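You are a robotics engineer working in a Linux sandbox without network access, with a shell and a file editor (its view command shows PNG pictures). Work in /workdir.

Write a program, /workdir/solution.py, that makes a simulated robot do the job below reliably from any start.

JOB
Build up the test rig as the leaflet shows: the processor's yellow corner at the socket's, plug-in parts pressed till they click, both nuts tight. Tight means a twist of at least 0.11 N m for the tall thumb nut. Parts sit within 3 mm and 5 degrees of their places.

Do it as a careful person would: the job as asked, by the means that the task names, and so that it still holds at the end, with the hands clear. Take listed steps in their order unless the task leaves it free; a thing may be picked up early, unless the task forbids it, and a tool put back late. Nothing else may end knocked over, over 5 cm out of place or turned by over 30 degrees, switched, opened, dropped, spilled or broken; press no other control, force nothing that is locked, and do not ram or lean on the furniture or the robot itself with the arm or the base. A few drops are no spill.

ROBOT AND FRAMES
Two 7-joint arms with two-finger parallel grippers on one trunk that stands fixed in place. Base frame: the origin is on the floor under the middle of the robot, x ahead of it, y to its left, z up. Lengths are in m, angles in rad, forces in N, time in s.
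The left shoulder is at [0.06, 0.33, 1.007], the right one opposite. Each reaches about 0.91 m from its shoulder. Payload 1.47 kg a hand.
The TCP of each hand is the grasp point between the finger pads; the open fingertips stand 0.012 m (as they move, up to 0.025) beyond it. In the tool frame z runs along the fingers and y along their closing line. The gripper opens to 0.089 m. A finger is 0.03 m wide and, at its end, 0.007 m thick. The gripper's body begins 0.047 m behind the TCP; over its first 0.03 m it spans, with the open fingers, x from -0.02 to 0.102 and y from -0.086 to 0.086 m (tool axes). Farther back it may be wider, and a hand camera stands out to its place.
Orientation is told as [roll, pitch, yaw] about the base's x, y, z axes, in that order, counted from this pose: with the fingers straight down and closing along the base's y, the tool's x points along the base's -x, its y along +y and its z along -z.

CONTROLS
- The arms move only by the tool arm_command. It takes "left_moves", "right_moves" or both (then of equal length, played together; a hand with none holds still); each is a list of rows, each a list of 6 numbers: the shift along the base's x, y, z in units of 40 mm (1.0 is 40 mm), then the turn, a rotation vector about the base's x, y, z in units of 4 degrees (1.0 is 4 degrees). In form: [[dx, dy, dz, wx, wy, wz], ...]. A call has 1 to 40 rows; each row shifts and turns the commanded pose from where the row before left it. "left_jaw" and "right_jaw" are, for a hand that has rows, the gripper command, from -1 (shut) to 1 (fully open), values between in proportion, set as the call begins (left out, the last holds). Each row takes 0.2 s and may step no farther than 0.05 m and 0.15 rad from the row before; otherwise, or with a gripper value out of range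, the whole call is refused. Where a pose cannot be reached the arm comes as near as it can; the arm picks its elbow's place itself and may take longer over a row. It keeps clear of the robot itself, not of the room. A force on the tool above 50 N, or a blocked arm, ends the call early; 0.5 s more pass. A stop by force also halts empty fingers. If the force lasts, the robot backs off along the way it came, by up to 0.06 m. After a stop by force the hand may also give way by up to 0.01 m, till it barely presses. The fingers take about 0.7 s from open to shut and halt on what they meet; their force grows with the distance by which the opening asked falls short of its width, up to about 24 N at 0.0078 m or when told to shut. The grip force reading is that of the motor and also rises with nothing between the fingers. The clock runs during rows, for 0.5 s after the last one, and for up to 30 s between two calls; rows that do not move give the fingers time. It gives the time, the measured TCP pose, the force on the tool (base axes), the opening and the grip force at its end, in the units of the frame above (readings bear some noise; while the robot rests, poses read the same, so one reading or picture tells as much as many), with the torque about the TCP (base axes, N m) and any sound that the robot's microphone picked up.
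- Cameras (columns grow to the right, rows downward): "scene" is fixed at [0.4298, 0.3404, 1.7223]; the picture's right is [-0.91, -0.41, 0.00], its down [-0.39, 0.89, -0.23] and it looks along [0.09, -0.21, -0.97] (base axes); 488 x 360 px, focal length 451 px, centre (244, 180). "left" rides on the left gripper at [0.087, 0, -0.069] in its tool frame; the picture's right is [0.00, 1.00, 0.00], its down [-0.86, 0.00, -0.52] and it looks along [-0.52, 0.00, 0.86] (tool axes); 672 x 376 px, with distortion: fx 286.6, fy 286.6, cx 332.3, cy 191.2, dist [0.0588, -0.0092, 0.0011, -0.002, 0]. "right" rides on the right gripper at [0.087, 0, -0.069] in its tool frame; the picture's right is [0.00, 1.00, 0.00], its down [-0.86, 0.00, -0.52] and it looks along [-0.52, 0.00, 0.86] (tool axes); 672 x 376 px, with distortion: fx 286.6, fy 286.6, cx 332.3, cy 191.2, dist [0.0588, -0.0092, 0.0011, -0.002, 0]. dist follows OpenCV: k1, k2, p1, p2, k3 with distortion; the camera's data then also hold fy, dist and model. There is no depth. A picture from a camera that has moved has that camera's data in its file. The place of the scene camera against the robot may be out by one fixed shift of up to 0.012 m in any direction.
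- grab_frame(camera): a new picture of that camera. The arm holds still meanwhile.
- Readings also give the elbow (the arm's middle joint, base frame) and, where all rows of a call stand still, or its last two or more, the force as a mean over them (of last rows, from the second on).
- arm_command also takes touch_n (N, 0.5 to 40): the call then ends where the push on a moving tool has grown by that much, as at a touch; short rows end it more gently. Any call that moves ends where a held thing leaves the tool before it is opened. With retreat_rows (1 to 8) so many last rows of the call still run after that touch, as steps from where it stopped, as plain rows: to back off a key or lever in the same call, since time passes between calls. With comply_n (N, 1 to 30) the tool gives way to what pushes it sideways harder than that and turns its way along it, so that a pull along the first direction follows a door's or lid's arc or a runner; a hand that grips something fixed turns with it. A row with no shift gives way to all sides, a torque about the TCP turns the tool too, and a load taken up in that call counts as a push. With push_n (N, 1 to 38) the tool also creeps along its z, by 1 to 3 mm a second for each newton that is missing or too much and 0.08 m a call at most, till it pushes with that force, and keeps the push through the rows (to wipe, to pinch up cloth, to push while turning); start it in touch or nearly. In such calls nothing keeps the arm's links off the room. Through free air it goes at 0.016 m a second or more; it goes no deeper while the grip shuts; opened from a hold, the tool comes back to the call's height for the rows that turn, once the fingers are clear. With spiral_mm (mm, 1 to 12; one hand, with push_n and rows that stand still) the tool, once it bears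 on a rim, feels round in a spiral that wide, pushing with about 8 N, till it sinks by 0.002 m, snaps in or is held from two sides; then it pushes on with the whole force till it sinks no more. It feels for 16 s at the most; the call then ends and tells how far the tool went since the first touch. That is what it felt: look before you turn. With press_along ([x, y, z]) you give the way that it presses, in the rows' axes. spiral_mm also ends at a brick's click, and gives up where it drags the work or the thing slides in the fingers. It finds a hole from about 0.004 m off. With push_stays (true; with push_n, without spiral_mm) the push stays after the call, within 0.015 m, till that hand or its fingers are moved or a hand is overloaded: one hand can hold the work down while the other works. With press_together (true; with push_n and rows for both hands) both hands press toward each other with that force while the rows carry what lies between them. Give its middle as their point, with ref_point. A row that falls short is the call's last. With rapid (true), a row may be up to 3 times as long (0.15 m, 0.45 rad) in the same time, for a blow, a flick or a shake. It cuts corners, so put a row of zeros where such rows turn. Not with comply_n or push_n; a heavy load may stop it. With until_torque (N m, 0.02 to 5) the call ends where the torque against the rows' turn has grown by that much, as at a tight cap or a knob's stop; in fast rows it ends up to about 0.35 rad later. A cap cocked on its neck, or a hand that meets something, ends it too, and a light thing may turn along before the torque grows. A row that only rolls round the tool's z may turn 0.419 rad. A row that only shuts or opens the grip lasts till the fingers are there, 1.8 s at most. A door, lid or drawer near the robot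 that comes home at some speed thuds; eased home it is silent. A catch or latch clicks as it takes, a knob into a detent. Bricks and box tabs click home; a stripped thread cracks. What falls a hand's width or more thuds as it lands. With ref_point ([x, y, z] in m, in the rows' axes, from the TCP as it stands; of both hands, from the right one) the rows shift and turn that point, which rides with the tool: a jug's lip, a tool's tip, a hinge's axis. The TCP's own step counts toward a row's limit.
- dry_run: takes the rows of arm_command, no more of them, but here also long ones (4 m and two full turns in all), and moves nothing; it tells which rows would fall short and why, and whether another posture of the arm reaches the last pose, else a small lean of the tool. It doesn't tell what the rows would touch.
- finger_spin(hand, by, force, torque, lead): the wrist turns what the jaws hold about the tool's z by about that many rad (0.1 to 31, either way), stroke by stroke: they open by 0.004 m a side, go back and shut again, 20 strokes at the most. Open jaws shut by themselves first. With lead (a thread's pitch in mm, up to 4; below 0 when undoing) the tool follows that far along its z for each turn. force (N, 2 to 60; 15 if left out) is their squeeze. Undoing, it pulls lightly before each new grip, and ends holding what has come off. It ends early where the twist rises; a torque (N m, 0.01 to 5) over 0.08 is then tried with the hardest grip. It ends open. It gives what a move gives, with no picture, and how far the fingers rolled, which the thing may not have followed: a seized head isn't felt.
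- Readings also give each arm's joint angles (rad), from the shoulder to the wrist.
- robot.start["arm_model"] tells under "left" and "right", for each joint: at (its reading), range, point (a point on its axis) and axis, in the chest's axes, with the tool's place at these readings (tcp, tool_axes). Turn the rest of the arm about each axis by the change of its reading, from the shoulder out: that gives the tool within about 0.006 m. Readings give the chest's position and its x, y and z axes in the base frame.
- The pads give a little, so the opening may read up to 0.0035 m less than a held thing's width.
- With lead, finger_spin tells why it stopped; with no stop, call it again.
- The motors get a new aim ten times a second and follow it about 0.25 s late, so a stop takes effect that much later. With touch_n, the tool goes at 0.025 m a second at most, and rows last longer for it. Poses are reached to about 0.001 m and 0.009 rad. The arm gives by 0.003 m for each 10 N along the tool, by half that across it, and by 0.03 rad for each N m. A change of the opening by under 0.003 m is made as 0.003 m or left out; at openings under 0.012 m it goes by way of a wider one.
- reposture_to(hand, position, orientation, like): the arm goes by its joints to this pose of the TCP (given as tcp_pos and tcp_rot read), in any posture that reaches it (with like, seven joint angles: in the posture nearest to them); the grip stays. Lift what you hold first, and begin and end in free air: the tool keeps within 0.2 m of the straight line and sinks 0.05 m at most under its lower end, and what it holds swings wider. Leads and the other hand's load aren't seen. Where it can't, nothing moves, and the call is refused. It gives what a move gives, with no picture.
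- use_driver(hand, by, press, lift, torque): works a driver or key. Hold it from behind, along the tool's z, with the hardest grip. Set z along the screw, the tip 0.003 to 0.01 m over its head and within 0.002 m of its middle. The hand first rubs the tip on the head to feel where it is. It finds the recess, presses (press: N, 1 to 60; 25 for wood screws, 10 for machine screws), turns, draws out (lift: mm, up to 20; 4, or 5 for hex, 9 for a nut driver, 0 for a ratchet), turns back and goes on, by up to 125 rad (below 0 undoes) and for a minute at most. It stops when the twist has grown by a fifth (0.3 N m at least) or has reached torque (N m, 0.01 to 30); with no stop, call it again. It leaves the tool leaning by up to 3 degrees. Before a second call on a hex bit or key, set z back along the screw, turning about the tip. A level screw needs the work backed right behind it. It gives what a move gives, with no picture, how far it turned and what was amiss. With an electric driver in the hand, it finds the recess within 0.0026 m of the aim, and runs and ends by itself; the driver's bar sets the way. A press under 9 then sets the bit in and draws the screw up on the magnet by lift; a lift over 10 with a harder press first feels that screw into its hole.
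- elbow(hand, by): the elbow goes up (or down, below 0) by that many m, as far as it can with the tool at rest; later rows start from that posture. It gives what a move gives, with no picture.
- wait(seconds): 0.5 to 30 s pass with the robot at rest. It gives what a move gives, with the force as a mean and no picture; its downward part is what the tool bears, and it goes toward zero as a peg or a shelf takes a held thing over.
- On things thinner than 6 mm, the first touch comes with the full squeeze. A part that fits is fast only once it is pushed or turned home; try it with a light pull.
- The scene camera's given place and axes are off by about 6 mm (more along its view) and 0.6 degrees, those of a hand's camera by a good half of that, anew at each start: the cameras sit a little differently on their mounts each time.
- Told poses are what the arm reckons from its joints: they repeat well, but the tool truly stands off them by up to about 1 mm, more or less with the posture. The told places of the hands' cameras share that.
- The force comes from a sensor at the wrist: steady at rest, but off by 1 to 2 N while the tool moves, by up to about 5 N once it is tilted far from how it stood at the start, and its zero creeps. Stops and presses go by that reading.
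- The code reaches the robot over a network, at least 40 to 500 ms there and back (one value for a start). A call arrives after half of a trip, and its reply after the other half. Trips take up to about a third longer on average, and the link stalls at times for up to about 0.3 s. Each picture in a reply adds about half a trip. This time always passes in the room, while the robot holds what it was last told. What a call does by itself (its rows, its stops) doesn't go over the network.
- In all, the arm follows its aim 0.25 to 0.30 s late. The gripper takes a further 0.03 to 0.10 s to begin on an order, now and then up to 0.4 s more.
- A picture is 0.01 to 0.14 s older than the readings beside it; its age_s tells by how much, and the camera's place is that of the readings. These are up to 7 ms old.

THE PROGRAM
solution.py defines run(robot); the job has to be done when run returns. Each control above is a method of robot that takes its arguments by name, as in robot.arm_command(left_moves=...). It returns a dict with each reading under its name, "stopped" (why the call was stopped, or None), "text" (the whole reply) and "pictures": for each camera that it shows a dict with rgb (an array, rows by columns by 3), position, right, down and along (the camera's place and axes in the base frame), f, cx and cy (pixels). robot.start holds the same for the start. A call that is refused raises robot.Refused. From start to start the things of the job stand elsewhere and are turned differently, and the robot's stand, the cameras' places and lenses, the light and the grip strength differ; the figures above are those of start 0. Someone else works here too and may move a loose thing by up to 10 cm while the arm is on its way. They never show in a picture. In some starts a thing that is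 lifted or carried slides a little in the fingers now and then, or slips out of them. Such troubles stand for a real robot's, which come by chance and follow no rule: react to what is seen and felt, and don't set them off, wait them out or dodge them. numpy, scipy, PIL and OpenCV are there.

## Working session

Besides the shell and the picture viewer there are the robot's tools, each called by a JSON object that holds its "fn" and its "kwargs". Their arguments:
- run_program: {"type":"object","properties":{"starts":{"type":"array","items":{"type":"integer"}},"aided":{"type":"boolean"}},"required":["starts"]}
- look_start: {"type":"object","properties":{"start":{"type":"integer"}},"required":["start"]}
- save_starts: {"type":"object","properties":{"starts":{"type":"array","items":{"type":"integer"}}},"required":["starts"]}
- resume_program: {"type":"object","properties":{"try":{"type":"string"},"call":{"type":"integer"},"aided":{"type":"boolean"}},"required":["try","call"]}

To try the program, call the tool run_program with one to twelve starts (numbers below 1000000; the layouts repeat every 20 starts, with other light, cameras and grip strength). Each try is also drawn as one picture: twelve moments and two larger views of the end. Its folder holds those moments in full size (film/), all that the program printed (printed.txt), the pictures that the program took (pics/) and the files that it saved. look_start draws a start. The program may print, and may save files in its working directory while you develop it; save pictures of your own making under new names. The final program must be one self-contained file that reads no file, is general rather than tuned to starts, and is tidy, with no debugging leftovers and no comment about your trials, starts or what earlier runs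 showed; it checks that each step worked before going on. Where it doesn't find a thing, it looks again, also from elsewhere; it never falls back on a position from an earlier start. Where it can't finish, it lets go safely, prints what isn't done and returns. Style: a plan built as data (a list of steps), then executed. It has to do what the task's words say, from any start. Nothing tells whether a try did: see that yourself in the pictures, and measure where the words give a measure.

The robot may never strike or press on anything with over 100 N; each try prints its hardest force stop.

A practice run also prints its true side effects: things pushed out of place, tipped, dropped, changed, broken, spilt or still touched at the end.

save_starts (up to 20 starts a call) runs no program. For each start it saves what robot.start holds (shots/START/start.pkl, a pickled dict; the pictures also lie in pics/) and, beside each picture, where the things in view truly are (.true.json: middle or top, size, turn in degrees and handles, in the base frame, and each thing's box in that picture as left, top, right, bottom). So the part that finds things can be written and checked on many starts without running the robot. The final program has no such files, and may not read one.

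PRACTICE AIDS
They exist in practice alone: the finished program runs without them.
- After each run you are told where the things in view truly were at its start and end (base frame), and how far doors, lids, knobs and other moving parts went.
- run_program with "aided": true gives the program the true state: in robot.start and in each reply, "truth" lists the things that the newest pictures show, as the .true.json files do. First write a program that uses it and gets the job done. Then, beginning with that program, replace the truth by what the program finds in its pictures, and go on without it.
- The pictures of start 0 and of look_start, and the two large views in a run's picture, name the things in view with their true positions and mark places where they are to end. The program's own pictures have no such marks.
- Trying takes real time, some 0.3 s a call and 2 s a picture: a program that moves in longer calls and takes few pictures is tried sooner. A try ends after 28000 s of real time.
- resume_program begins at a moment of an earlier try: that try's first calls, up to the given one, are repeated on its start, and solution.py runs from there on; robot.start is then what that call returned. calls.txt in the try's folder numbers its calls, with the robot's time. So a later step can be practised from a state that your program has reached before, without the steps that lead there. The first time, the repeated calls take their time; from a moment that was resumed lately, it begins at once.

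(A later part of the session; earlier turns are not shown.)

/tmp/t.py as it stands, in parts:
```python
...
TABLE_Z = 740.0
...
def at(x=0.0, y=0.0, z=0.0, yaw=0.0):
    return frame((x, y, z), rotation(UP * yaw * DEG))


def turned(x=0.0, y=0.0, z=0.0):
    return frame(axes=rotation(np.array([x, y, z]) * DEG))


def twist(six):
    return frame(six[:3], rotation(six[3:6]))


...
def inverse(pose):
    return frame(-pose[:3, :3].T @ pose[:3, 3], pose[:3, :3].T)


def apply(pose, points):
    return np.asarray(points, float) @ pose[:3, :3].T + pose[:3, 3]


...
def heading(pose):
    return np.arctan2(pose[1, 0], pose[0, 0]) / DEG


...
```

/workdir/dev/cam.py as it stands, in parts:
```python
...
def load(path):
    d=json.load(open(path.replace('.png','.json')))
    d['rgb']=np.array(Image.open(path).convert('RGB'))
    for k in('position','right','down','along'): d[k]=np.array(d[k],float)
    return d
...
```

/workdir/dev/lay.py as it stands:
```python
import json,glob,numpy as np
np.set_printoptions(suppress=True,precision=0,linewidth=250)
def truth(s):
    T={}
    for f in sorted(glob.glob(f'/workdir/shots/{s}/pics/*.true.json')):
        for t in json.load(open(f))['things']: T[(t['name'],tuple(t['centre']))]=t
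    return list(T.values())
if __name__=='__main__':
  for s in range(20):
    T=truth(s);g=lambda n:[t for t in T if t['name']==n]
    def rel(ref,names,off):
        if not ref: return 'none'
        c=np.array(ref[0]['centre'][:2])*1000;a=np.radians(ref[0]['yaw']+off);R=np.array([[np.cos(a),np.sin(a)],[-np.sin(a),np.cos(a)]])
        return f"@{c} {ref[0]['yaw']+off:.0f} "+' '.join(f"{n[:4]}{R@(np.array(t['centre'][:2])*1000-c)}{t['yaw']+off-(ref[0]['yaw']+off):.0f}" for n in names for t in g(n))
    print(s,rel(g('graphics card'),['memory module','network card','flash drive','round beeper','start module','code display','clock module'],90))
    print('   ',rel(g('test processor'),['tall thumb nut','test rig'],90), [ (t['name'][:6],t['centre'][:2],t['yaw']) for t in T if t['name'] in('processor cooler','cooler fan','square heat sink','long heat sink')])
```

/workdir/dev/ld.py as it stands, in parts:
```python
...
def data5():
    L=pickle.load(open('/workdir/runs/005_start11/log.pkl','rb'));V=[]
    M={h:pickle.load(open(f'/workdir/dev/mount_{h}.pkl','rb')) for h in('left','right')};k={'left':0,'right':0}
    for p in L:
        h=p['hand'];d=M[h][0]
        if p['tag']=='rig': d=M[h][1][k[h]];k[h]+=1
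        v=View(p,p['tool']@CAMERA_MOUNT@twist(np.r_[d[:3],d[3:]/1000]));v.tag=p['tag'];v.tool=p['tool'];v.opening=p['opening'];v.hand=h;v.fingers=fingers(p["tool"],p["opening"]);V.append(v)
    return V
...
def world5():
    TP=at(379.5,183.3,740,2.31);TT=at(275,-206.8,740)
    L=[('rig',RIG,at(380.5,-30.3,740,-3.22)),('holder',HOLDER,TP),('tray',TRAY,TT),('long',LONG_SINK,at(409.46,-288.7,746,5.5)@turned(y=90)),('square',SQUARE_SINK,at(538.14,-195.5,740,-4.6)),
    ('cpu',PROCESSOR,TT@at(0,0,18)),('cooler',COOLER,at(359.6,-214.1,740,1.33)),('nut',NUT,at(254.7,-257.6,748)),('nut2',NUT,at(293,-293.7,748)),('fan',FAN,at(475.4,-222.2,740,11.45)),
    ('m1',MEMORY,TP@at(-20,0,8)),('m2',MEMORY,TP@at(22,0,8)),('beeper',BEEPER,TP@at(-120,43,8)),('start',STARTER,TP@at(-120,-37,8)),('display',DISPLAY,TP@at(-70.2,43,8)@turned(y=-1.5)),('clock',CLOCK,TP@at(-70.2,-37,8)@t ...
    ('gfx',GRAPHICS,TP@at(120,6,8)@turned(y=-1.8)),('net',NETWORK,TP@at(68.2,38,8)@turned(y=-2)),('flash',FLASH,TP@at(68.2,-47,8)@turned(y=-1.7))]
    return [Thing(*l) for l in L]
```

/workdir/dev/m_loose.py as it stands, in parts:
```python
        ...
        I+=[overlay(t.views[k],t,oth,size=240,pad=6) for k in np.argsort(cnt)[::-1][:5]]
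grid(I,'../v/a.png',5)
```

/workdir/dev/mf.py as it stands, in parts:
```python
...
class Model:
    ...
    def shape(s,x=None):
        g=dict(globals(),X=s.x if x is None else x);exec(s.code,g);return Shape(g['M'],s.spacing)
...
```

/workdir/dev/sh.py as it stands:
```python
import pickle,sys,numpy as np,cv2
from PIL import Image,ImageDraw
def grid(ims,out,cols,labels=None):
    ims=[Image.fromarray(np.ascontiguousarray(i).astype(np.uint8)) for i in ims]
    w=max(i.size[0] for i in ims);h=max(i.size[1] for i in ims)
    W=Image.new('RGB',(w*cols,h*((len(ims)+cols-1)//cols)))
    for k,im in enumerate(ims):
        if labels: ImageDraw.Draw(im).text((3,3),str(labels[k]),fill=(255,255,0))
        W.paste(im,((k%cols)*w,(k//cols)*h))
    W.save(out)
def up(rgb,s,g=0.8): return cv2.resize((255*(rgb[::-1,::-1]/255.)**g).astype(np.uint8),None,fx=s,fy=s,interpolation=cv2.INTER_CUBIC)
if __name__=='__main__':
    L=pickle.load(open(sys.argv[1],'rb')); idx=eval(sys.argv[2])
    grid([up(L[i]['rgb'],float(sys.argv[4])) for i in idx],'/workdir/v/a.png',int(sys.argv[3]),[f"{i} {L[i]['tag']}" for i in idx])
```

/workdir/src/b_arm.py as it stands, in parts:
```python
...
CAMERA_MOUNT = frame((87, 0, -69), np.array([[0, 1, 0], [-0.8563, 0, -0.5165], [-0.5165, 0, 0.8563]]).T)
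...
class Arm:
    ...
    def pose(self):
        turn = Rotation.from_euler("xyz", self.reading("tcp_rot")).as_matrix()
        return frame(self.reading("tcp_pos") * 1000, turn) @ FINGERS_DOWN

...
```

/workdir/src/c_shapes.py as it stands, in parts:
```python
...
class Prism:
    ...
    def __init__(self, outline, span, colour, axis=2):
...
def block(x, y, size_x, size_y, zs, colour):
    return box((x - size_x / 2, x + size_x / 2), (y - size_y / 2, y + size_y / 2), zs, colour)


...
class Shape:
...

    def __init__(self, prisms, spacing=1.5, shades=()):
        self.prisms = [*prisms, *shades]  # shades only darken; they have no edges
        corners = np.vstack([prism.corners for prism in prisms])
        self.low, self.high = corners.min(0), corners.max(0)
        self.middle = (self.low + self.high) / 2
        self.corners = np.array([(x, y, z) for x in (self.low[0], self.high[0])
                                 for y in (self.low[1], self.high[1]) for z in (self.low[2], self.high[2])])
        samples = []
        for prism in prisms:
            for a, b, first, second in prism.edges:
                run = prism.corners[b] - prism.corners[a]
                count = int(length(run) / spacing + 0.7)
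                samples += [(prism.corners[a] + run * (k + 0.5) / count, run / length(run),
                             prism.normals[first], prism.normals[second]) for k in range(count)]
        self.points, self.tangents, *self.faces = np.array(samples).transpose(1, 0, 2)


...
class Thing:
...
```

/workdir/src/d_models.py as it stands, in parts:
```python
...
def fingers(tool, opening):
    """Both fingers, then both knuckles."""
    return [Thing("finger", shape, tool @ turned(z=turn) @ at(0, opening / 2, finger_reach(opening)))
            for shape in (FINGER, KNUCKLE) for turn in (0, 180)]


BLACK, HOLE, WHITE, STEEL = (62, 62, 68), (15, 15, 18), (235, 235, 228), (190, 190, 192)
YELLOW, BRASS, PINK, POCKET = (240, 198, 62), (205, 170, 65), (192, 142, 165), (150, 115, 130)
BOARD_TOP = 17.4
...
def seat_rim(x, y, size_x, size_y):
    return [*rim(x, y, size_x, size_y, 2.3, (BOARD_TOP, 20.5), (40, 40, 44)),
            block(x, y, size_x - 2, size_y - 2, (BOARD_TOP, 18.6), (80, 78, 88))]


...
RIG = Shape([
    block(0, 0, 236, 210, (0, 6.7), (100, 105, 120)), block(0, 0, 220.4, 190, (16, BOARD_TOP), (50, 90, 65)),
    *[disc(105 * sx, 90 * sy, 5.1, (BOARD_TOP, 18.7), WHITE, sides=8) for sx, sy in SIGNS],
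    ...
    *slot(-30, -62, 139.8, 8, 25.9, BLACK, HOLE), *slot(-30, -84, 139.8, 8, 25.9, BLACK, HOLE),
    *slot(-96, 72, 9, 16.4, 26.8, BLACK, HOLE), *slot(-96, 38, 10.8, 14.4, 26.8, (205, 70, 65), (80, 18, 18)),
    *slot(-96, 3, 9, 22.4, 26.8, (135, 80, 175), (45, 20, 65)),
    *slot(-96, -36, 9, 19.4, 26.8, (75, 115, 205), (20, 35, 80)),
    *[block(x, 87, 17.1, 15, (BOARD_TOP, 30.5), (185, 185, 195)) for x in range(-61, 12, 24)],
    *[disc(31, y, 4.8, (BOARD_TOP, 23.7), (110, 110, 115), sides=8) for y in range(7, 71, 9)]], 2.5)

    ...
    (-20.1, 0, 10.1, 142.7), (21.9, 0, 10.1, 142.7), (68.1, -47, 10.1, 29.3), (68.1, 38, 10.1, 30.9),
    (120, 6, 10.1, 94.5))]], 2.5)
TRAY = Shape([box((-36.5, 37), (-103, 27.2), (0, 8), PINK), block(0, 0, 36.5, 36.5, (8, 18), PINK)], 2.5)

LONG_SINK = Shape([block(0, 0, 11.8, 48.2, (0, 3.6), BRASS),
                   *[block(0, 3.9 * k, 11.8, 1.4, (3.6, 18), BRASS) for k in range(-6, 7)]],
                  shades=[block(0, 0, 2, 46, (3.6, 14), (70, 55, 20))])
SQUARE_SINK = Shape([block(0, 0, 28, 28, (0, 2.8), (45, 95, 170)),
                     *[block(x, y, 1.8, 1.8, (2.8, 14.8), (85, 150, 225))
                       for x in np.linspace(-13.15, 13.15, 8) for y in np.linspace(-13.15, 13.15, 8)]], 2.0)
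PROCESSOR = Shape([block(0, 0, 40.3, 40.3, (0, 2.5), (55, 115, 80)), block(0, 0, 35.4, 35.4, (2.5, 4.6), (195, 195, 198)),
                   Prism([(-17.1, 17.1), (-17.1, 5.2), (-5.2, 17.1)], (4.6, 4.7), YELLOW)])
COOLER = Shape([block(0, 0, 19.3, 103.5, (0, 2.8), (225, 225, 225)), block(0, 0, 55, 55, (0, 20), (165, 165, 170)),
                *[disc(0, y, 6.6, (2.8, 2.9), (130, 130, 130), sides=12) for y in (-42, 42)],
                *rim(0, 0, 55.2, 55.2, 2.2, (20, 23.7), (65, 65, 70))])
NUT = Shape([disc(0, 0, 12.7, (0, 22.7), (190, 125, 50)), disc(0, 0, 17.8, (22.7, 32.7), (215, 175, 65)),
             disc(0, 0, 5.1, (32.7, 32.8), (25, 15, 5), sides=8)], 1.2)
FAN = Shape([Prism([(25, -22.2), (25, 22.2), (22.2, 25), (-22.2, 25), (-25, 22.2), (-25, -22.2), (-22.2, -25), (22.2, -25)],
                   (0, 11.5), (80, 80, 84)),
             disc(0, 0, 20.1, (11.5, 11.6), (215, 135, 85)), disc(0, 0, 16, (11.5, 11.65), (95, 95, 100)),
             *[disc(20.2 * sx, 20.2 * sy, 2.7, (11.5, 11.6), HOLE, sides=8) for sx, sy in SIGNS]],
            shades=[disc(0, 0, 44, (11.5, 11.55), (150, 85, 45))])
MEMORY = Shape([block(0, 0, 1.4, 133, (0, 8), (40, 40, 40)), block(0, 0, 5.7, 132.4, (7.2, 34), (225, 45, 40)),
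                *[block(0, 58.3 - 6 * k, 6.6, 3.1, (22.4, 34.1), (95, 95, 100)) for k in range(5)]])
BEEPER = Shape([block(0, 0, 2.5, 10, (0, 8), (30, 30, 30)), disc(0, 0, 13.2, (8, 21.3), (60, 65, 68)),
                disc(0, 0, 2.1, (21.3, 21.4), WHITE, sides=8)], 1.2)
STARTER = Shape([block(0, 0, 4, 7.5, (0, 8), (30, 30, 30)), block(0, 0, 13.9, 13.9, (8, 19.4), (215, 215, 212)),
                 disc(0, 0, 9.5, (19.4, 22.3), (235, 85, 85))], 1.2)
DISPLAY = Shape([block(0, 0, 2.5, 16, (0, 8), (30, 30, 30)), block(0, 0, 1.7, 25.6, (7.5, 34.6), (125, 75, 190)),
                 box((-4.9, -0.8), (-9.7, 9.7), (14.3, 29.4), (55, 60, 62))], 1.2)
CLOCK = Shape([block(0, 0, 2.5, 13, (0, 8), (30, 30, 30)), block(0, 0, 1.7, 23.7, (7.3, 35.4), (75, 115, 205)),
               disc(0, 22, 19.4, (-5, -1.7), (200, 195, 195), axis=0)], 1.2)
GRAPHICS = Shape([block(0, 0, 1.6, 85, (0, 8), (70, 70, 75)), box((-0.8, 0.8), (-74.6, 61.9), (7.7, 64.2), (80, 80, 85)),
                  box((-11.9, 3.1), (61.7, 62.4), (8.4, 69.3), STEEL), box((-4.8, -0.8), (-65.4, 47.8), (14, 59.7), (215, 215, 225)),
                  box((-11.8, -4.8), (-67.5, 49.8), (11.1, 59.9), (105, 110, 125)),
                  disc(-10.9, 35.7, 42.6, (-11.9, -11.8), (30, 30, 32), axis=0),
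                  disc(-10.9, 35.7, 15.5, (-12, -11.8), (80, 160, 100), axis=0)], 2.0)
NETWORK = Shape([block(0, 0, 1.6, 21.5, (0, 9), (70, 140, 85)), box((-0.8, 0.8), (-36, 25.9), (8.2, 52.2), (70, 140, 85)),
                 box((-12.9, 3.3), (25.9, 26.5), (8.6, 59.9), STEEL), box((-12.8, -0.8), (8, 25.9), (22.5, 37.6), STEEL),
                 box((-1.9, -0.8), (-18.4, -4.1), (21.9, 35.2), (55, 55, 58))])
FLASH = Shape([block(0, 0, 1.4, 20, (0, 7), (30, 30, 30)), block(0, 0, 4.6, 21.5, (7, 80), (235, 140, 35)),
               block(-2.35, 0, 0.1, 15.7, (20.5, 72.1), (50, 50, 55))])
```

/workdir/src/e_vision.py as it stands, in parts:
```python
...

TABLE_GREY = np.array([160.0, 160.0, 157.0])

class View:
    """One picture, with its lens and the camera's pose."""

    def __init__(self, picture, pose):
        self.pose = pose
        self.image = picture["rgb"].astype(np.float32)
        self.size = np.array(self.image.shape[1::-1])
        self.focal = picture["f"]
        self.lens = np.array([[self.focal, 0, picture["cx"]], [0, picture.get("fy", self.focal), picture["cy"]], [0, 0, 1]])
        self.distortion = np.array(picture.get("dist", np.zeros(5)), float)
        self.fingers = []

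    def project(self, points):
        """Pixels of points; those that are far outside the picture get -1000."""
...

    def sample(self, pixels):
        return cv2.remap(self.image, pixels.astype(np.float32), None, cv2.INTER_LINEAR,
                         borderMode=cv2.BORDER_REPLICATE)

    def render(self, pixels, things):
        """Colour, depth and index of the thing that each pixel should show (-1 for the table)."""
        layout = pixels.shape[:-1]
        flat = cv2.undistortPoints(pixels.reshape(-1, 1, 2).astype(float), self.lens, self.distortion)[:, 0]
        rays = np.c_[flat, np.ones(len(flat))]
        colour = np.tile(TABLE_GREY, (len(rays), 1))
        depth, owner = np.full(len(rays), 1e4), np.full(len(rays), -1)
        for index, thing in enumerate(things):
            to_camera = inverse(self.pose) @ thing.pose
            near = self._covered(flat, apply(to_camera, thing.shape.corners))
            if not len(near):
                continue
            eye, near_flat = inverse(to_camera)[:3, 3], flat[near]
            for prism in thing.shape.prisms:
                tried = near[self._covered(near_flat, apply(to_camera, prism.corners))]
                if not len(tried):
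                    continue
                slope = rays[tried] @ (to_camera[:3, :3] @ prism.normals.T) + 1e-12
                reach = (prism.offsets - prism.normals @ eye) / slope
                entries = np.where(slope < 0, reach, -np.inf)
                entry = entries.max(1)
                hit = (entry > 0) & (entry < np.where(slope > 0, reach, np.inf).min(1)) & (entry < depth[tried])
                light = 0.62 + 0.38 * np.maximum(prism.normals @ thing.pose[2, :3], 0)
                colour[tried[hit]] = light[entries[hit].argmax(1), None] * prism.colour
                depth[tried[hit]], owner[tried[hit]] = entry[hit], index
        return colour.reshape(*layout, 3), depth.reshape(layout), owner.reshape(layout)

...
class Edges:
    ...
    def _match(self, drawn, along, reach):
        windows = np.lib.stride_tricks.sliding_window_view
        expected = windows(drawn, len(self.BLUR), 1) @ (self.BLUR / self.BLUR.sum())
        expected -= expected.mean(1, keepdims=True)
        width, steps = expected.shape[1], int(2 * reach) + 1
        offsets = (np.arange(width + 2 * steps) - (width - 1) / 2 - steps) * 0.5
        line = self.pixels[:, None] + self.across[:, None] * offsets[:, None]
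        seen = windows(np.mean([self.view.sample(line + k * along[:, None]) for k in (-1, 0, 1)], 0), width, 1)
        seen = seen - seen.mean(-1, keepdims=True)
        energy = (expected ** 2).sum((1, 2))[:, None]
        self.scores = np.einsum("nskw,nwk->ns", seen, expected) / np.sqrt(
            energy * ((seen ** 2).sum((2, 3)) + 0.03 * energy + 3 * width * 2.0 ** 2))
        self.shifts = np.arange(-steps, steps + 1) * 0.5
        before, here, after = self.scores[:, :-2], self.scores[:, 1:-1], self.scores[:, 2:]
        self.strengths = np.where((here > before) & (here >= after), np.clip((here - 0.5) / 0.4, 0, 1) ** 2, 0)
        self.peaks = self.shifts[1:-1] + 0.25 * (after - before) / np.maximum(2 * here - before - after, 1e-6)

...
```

```bash
cd /workdir && python3 - <<'E'
s=open('src/e_vision.py').read()
s=s.replace("TABLE_GREY = np.array([160.0, 160.0, 157.0])","TABLE_GREY = 160.0  # pictures are scaled so that the bare table has this value\nSHADED_TABLE = (138.0, 138.0, 138.0)\nDIM_BRIGHTNESS = (np.eye(3) - 0.5 / 3).astype(np.float32)  # shadows change brightness more than hue")
s=s.replace('''    def __init__(self, picture, pose):
        self.pose = pose
        self.image = picture["rgb"].astype(np.float32)
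''','''    def __init__(self, picture, tool, opening, mount, balance):
        self.tool, self.pose, self.fingers = tool, tool @ mount, fingers(tool, opening)
        self.image = picture["rgb"].astype(np.float32) * np.float32(balance)
''').replace('''        self.fingers = []
''','')
s=s.replace("colour = np.tile(TABLE_GREY, (len(rays), 1))","colour = np.tile(SHADED_TABLE, (len(rays), 1))")
s=s.replace("light = 0.62 + 0.38 * np.maximum(prism.normals @ thing.pose[2, :3], 0)","light = np.interp(prism.normals @ thing.pose[2, :3], (0, 1), (thing.shape.side_light, 1))")
s=s.replace("expected = windows(drawn, len(self.BLUR), 1)","expected = windows(drawn @ DIM_BRIGHTNESS, len(self.BLUR), 1)")
s=s.replace("seen = windows(np.mean([self.view.sample(line + k * along[:, None]) for k in (-1, 0, 1)], 0), width, 1)","seen = np.mean([self.view.sample(line + k * along[:, None]) for k in (-1, 0, 1)], 0) @ DIM_BRIGHTNESS\n        seen = windows(seen, width, 1)")
s=s.replace("3 * width * 2.0 ** 2","3 * width * 1.2 ** 2")
open('src/e_vision.py','w').write(s)
s=open('src/c_shapes.py').read()
s=s.replace("spacing=1.5, shades=()):","spacing=1.5, shades=(), side_light=0.55):").replace("        corners = np.vstack([prism.corners for prism in prisms])\n","        self.side_light = side_light\n        corners = np.vstack([prism.corners for prism in prisms])\n")
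open('src/c_shapes.py','w').write(s)
s=open('src/d_models.py').read()
for a,b in [("for y in range(7, 71, 9)]], 2.5)","for y in range(7, 71, 9)]], 2.5, side_light=0.33)"),("(62, 62, 68), (15, 15, 18), (235, 235, 228), (190, 190, 192)","(68, 70, 74), (15, 15, 18), (228, 226, 220), (165, 165, 167)"),
("(240, 198, 62), (205, 170, 65), (192, 142, 165), (150, 115, 130)","(230, 188, 68), (195, 158, 64), (178, 134, 148), (135, 98, 110)"),("(100, 105, 120)), block(0, 0, 220.4, 190, (16, BOARD_TOP), (50, 90, 65))","(85, 89, 98)), block(0, 0, 220.4, 190, (16, BOARD_TOP), (60, 84, 68))"),
("(80, 78, 88))]","(72, 73, 78))]"),("(135, 80, 175)","(126, 88, 162)"),("(205, 70, 65)","(195, 82, 80)"),("(185, 185, 195)","(170, 170, 175)"),("(110, 110, 115)","(122, 122, 126)"),
("(120, 6, 10.1, 94.5))]], 2.5)","(120, 6, 10.1, 94.5))]], 2.5, side_light=0.45)"),("(8, 18), PINK)], 2.5)","(8, 18), PINK)], 2.5, side_light=0.4)"),
("(70, 55, 20))])","(40, 28, 8))], side_light=0.45)"),("(45, 95, 170)","(35, 75, 145)"),("(85, 150, 225)","(70, 135, 225)"),("13.15, 8)]], 2.0)","13.15, 8)]], 2.0, side_light=0.3)"),
("(55, 115, 80)","(55, 85, 64)"),("(195, 195, 198)","(175, 175, 175)"),("(225, 225, 225)), block(0, 0, 55, 55, (0, 20), (165, 165, 170))","(195, 195, 195)), block(0, 0, 55, 55, (0, 20), (140, 140, 143))"),("(130, 130, 130), sides=12","(80, 80, 80), sides=12"),
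("(190, 125, 50)","(200, 120, 42)"),("(215, 175, 65)","(190, 148, 58)"),("(80, 80, 84))","(64, 63, 64))"),("(215, 135, 85)","(195, 120, 82)"),("(11.5, 11.65), (95, 95, 100)","(11.5, 11.65), (66, 65, 68)"),("(150, 85, 45)","(115, 62, 34)"),
("(225, 45, 40)","(195, 45, 45)"),("(22.4, 34.1), (95, 95, 100)","(22.4, 34.1), (84, 70, 72)"),("(60, 65, 68)","(57, 57, 61)"),("(215, 215, 212)","(222, 212, 207)"),("(235, 85, 85)","(228, 82, 78)"),("(125, 75, 190)","(106, 70, 145)"),("(7.3, 35.4), (75, 115, 205)","(7.3, 35.4), (80, 100, 180)"),("(200, 195, 195)","(205, 175, 182)"),
("(105, 110, 125)","(80, 82, 92)"),("(7.7, 64.2), (80, 80, 85)","(7.7, 64.2), (72, 70, 74)"),("(215, 215, 225)","(175, 177, 182)"),("(70, 140, 85)","(68, 108, 76)"),("(235, 140, 35)","(222, 122, 48)")]:
    assert a in s,a
    s=s.replace(a,b)
open('src/d_models.py','w').write(s)
s=open('dev/ld.py').read()
s=s.replace("View(p,p['tool']@CAMERA_MOUNT@twist(np.r_[d[:3],d[3:]/1000]))","View(p,p['tool'],p['opening'],CAMERA_MOUNT@twist(np.r_[d[:3],d[3:]/1000]),np.array([1.06,1.02,1.005] if h=='left' else [1.04,1.037,1.05]))").replace("[a-e]_","[a-f]_")
open('dev/ld.py','w').write(s)
E
cat > src/f_search.py <<'E'
# ---------------------------------------------------------------- searching the table

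CELL = 2.0
AREA = np.array([(160.0, -460.0), (960.0, 560.0)])
CELLS = np.stack(np.meshgrid(*[np.arange(*AREA[:, k], CELL) for k in (0, 1)], indexing="ij"), -1)


def white_balance(picture):
    """Gains that make the table, the commonest light grey in a picture, neutral."""
    colours = cv2.blur(picture["rgb"], (5, 5)).reshape(-1, 3).astype(np.float32) + 1
    hues = np.log(colours) - np.log(colours).mean(1, keepdims=True)
    light = colours.mean(1) > 0.6 * np.median(colours)
    hue = np.zeros(3)
    for width in (0.12, 0.06, 0.03, 0.03):
        table = light & (np.abs(hues - hue).max(1) < width)
        if table.sum() > 100:
            hue = np.median(hues[table], 0)
    return TABLE_GREY / np.exp(hue) / np.median(colours[table].mean(1) if table.any() else TABLE_GREY)


def contrast(colours):
    """How colours differ from the table's, in brightness and in two kinds of hue."""
    logs = np.log((colours + 25) / (TABLE_GREY + 25))
    return (logs @ np.array([(0.2, 0.2, 0.2), (1.4, -1.4, 0), (0.6, 0.6, -1.2)]).T).astype(np.float32)


def mosaic(views, height):
    """The contrast seen from straight above at one height over the table, and where anything was seen."""
    points = np.dstack([CELLS, np.full(CELLS.shape[:2], TABLE_Z + height)])
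    total, weights = np.zeros(points.shape, np.float32), np.zeros(points.shape[:2], np.float32)
    for view in views:
        pixels = view.project(points)
        rays = view.pose[:3, 3] - points
        distances = np.linalg.norm(rays, axis=2)
        weight = (rays[..., 2] / distances) ** 14 * (300 / distances) ** 2 * view.shows(pixels)
        total += weight[..., None] * contrast(view.sample(pixels))
        weights += weight
    return total / (weights[..., None] + 1e-12), weights > 1e-4


def top_view(things, origin):
    """The contrast that things show from above, round a point, and which cells they and their border cover."""
    outlines = [(apply(thing.pose, prism.corners) - origin, prism.colour) for thing in things for prism in thing.shape.prisms]
    half = int(max(np.hypot(*corners[:, :2].T).max() for corners, _ in outlines) / CELL) + 5
    canvas = np.full((4 * (2 * half + 1),) * 2 + (4,), (*SHADED_TABLE, 0), np.float32)
    for corners, colour in sorted(outlines, key=lambda outline: outline[0][:, 2].max()):
        pixels = np.round((corners[:, 1::-1] / CELL + half + 0.5) * 4 - 0.5).astype(np.int32)
        cv2.fillConvexPoly(canvas, cv2.convexHull(pixels), (*colour, 1))
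    canvas = cv2.resize(canvas, (2 * half + 1,) * 2, interpolation=cv2.INTER_AREA)
    return contrast(canvas[..., :3]), cv2.dilate(np.float32(canvas[..., 3] > 0.2), np.ones((7, 7)))


def sightings(things, views, yaws, height, count=4):
    """The best matches for a group of things, given about the base's origin, as (match, pose of the origin)."""
    seen = cv2.GaussianBlur(mosaic(views, height)[0], (0, 0), 1)
    energy = (seen ** 2).sum(2)
    best, best_yaw = np.full(energy.shape, -1.0), np.zeros(energy.shape)
    for yaw in yaws:
        drawn, cover = top_view([Thing(thing.name, thing.shape, at(yaw=yaw) @ thing.pose) for thing in things], 0)
        drawn = cv2.GaussianBlur(drawn, (0, 0), 1) * cover[..., None]
        shared = sum(cv2.filter2D(seen[..., k], -1, drawn[..., k], borderType=cv2.BORDER_CONSTANT) for k in range(3))
        match = 2 * shared / (cv2.filter2D(energy, -1, cover, borderType=cv2.BORDER_CONSTANT) + (drawn ** 2).sum())
        best_yaw[match > best] = yaw
        best = np.maximum(best, match)
    found = []
    for _ in range(count):
        cell = np.unravel_index(best.argmax(), best.shape)
        found.append((best[cell], at(*CELLS[cell], TABLE_Z, best_yaw[cell])))
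        best[np.linalg.norm(CELLS - CELLS[cell], axis=2) < 0.3 * CELL * len(cover)] = -1
    return found


E
python3 - <<'E'
s=open('/workdir/src/e_vision.py').read()
s=s.replace('''    def sample(self, pixels):''','''    def shows(self, pixels):
        """Which pixels are in the picture and not hidden by the fingers."""
        coarse = np.stack(np.meshgrid(*[np.arange(1.5, size, 4) for size in self.size]), -1)
        free = cv2.erode(np.float32(self.render(coarse, self.fingers)[2] < 0), np.ones((3, 3)))
        return cv2.remap(free, np.float32((pixels - 1.5) / 4), None, cv2.INTER_LINEAR) > 0.99

    def sample(self, pixels):''')
open('/workdir/src/e_vision.py','w').write(s)
E
cd dev && cat > t_det.py <<'E'
from ld import *
from lay import truth
import time
W={t.name:t for t in world5()}
def grp(base,names): return [Thing(n,W[n].shape,at(0,0,740)@inverse(W[base].pose)@W[n].pose) for n in [base]+names]
G={'rig':(grp('rig',[]),range(0,360,5),15),'holder':(grp('holder','m1 m2 beeper start display clock gfx net flash'.split()),range(0,360,5),10),'tray':(grp('tray',['cpu','nut','nut2']),range(0,360,8),12),
'cooler':(grp('cooler',[]),range(0,180,8),20),'fan':(grp('fan',[]),range(0,90,10),10),'square':(grp('square',[]),range(0,90,15),11),'long':([Thing('l',LONG_SINK,at(-9,0,746)@turned(y=90))],range(0,360,12),10)}
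I=[]
for s in (0,4,6,9,13,17):
    L=pickle.load(open(f'../runs/006_start{s}/log.pkl','rb'))
    V=[View(p,p['tool'],p['opening'],CAMERA_MOUNT,white_balance(p)) for p in L]
    print(s,[white_balance(p).round(2).tolist() for p in L])
    m,ok=mosaic(V,10);im=np.clip(np.exp(m@np.linalg.inv(np.array([(0.2,0.2,0.2),(1.4,-1.4,0),(0.6,0.6,-1.2)]).T))*185-25,0,255).astype(np.uint8)*ok[...,None];im=np.ascontiguousarray(im[::-1,::-1]);im=cv2.resize(im,None,fx=1.25,fy=1.25)
    for n,(g,y,h) in G.items():
        t0=time.time();r=sightings(g,V,y,h,3);print('  ',n,[(round(float(a),2),p[:2,3].astype(int).tolist(),round(heading(p))) for a,p in r],round(time.time()-t0,1))
        c=(AREA[1]-r[0][1][:2,3])[::-1]/CELL*1.25;cv2.putText(im,n[:4],tuple(c.astype(int)),0,0.45,(255,255,0),1)
    I.append(im)
grid(I,'../v/a.png',3)
E
python3 t_det.py
```

```text
0 [[1.0800000429153442, 1.1200000047683716, 1.190000057220459], [1.0800000429153442, 1.1200000047683716, 1.190000057220459], [1.0499999523162842, 1.090000033378601, 1.1699999570846558], [1.0700000524520874, 1.0700000524520874, 1.1200000047683716], [1.059999942779541, 1.059999942779541, 1.1200000047683716], [1.1200000047683716, 1.1200000047683716, 1.1799999475479126]]
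   rig [(0.77, [568, 118], 0), (0.61, [282, -126], -90), (0.59, [282, 152], -95)] 4.2
   holder [(0.91, [568, 326], 0), (0.62, [462, 326], 180), (0.59, [674, 318], -5)] 3.4
   tray [(0.83, [426, -36], 0), (0.69, [430, -166], -176), (0.68, [462, 350], 0)] 1.8
   cooler [(0.71, [916, -116], 96), (0.64, [880, -98], 88), (0.61, [846, -80], 16)] 1.1
   fan [(0.97, [756, 110], 0), (0.69, [846, -204], 0), (0.68, [872, -204], 0)] 0.6
   square [(0.98, [416, 154], 75), (0.57, [470, 82], 15), (0.52, [398, 154], 0)] 0.5
   long [(0.95, [748, -24], 24), (0.74, [746, 108], -168), (0.72, [768, 110], 0)] 1.2
4 [[1.0, 0.9700000286102295, 0.9800000190734863], [1.0099999904632568, 0.9800000190734863, 1.0], [0.9399999976158142, 0.9100000262260437, 0.9200000166893005], [1.0299999713897705, 0.9800000190734863, 0.9800000190734863], [1.0199999809265137, 0.9700000286102295, 0.9700000286102295], [0.9900000095367432, 0.949999988079071, 0.9399999976158142]]
   rig [(0.82, [602, 72], 0), (0.56, [290, 162], 0), (0.56, [624, -26], 120)] 3.5
   holder [(0.88, [654, 302], 0), (0.62, [548, 300], 180), (0.56, [766, 300], 0)] 3.2
   tray [(0.9, [508, -106], 0), (0.73, [514, -242], -176), (0.69, [546, 320], 0)] 1.9
   cooler [(0.67, [654, -116], 24), (0.66, [914, -128], 96), (0.58, [504, 152], 96)] 1.4
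   fan [(0.98, [768, -110], 50), (0.68, [864, -254], 0), (0.67, [890, -254], 0)] 0.5
   square [(0.98, [812, -180], 30), (0.82, [918, 544], 0), (0.81, [898, 544], 0)] 0.4
   long [(0.97, [788, 124], 108), (0.73, [766, -120], -96), (0.71, [878, -436], 0)] 1.2
6 [[1.1200000047683716, 1.1200000047683716, 1.2100000381469727], [1.059999942779541, 1.059999942779541, 1.1399999856948853], [1.059999942779541, 1.059999942779541, 1.1399999856948853], [1.0299999713897705, 0.9900000095367432, 1.0499999523162842], [0.9300000071525574, 0.8999999761581421, 0.949999988079071], [1.0399999618530273, 1.0, 1.0700000524520874]]
   rig [(0.61, [604, -78], 0), (0.6, [794, 462], 90), (0.58, [284, 172], -85)] 3.4
   holder [(0.92, [606, 140], 0), (0.62, [500, 142], 180), (0.59, [712, 140], 0)] 3.6
   tray [(0.88, [424, -200], 0), (0.76, [428, -338], -176), (0.69, [496, 194], 0)] 2.1
   cooler [(0.75, [524, -290], 176), (0.64, [734, 424], 88), (0.64, [538, -166], 0)] 1.3
   fan [(0.97, [650, -268], 30), (0.68, [650, 536], 0), (0.66, [870, -398], 0)] 0.6
   square [(0.97, [734, -312], 15), (0.77, [842, 320], 0), (0.76, [842, 398], 0)] 0.5
   long [(0.97, [736, -256], 60), (0.74, [648, -254], 96), (0.73, [860, -436], 0)] 1.4
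9 [[1.0299999713897705, 1.0199999809265137, 1.0499999523162842], [1.0299999713897705, 1.0299999713897705, 1.059999942779541], [0.9399999976158142, 0.9399999976158142, 0.9599999785423279], [0.9800000190734863, 0.9900000095367432, 1.0199999809265137], [0.8600000143051147, 0.8799999952316284, 0.8999999761581421], [1.0, 1.0199999809265137, 1.0499999523162842]]
   rig [(0.73, [420, 70], 0), (0.52, [318, 56], 115), (0.51, [600, 458], 175)] 3.7
   holder [(0.91, [454, 286], 5), (0.6, [350, 270], -170), (0.59, [560, 286], 0)] 3.6
   tray [(0.85, [284, -84], 0), (0.7, [274, -220], 176), (0.68, [568, 250], -88)] 1.9
   cooler [(0.7, [820, -124], 104), (0.67, [772, -112], 88), (0.65, [728, -114], 88)] 1.2
   fan [(0.98, [546, -98], 60), (0.66, [794, -248], 0), (0.65, [820, -248], 0)] 0.6
   square [(0.37, [866, 60], 75), (0.36, [362, 36], 15), (0.36, [596, 532], 45)] 0.4
   long [(0.91, [368, -70], -72), (0.74, [544, -110], -96), (0.73, [560, -96], 0)] 1.3
13 [[0.8299999833106995, 0.8600000143051147, 0.949999988079071], [0.8500000238418579, 0.8799999952316284, 0.9800000190734863], [0.9100000262260437, 0.9399999976158142, 1.0499999523162842], [1.0700000524520874, 1.0800000429153442, 1.1799999475479126], [1.1699999570846558, 1.1799999475479126, 1.2799999713897705], [1.0499999523162842, 1.059999942779541, 1.159999966621399]]
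   rig [(0.76, [522, 114], 0), (0.55, [280, 160], -85), (0.52, [530, 14], 135)] 3.6
   holder [(0.9, [538, 338], -5), (0.63, [432, 340], 180), (0.58, [642, 322], -10)] 3.7
   tray [(0.85, [424, -60], -8), (0.68, [432, 366], 0), (0.67, [428, 290], 176)] 2.1
   cooler [(0.68, [348, 62], 0), (0.64, [912, -142], 88), (0.62, [830, -142], 88)] 1.6
   fan [(0.98, [586, -86], 10), (0.69, [824, -204], 0), (0.69, [850, -204], 0)] 0.6
   square [(0.99, [578, -156], 30), (0.58, [422, 78], 75), (0.52, [596, -156], 0)] 0.4
   long [(0.94, [678, -48], 120), (0.75, [598, -86], 0), (0.73, [580, -98], -96)] 1.3
17 [[1.0099999904632568, 0.9900000095367432, 0.9900000095367432], [1.1100000143051147, 1.090000033378601, 1.090000033378601], [1.0800000429153442, 1.0700000524520874, 1.0700000524520874], [0.949999988079071, 0.9399999976158142, 0.949999988079071], [1.0399999618530273, 1.0299999713897705, 1.0399999618530273], [1.0199999809265137, 1.0099999904632568, 1.0199999809265137]]
   rig [(0.75, [634, 12], 0), (0.6, [288, 174], -85), (0.59, [286, -128], -95)] 5.1
   holder [(0.9, [632, 230], 0), (0.6, [526, 230], 180), (0.57, [742, 230], 0)] 4.4
   tray [(0.87, [476, -152], -8), (0.72, [450, -288], 168), (0.68, [522, 250], 0)] 2.9
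   cooler [(0.64, [786, 528], 88), (0.62, [740, 524], 96), (0.58, [550, -108], 88)] 1.7
   fan [(0.97, [450, 30], 20), (0.67, [886, -304], 0), (0.66, [860, -304], 0)] 0.9
   square [(0.97, [852, -246], 75), (0.82, [916, 544], 0), (0.78, [916, 526], 0)] 0.7
   long [(0.96, [776, -148], 120), (0.73, [462, 30], 0), (0.71, [438, 32], 168)] 2.1
```

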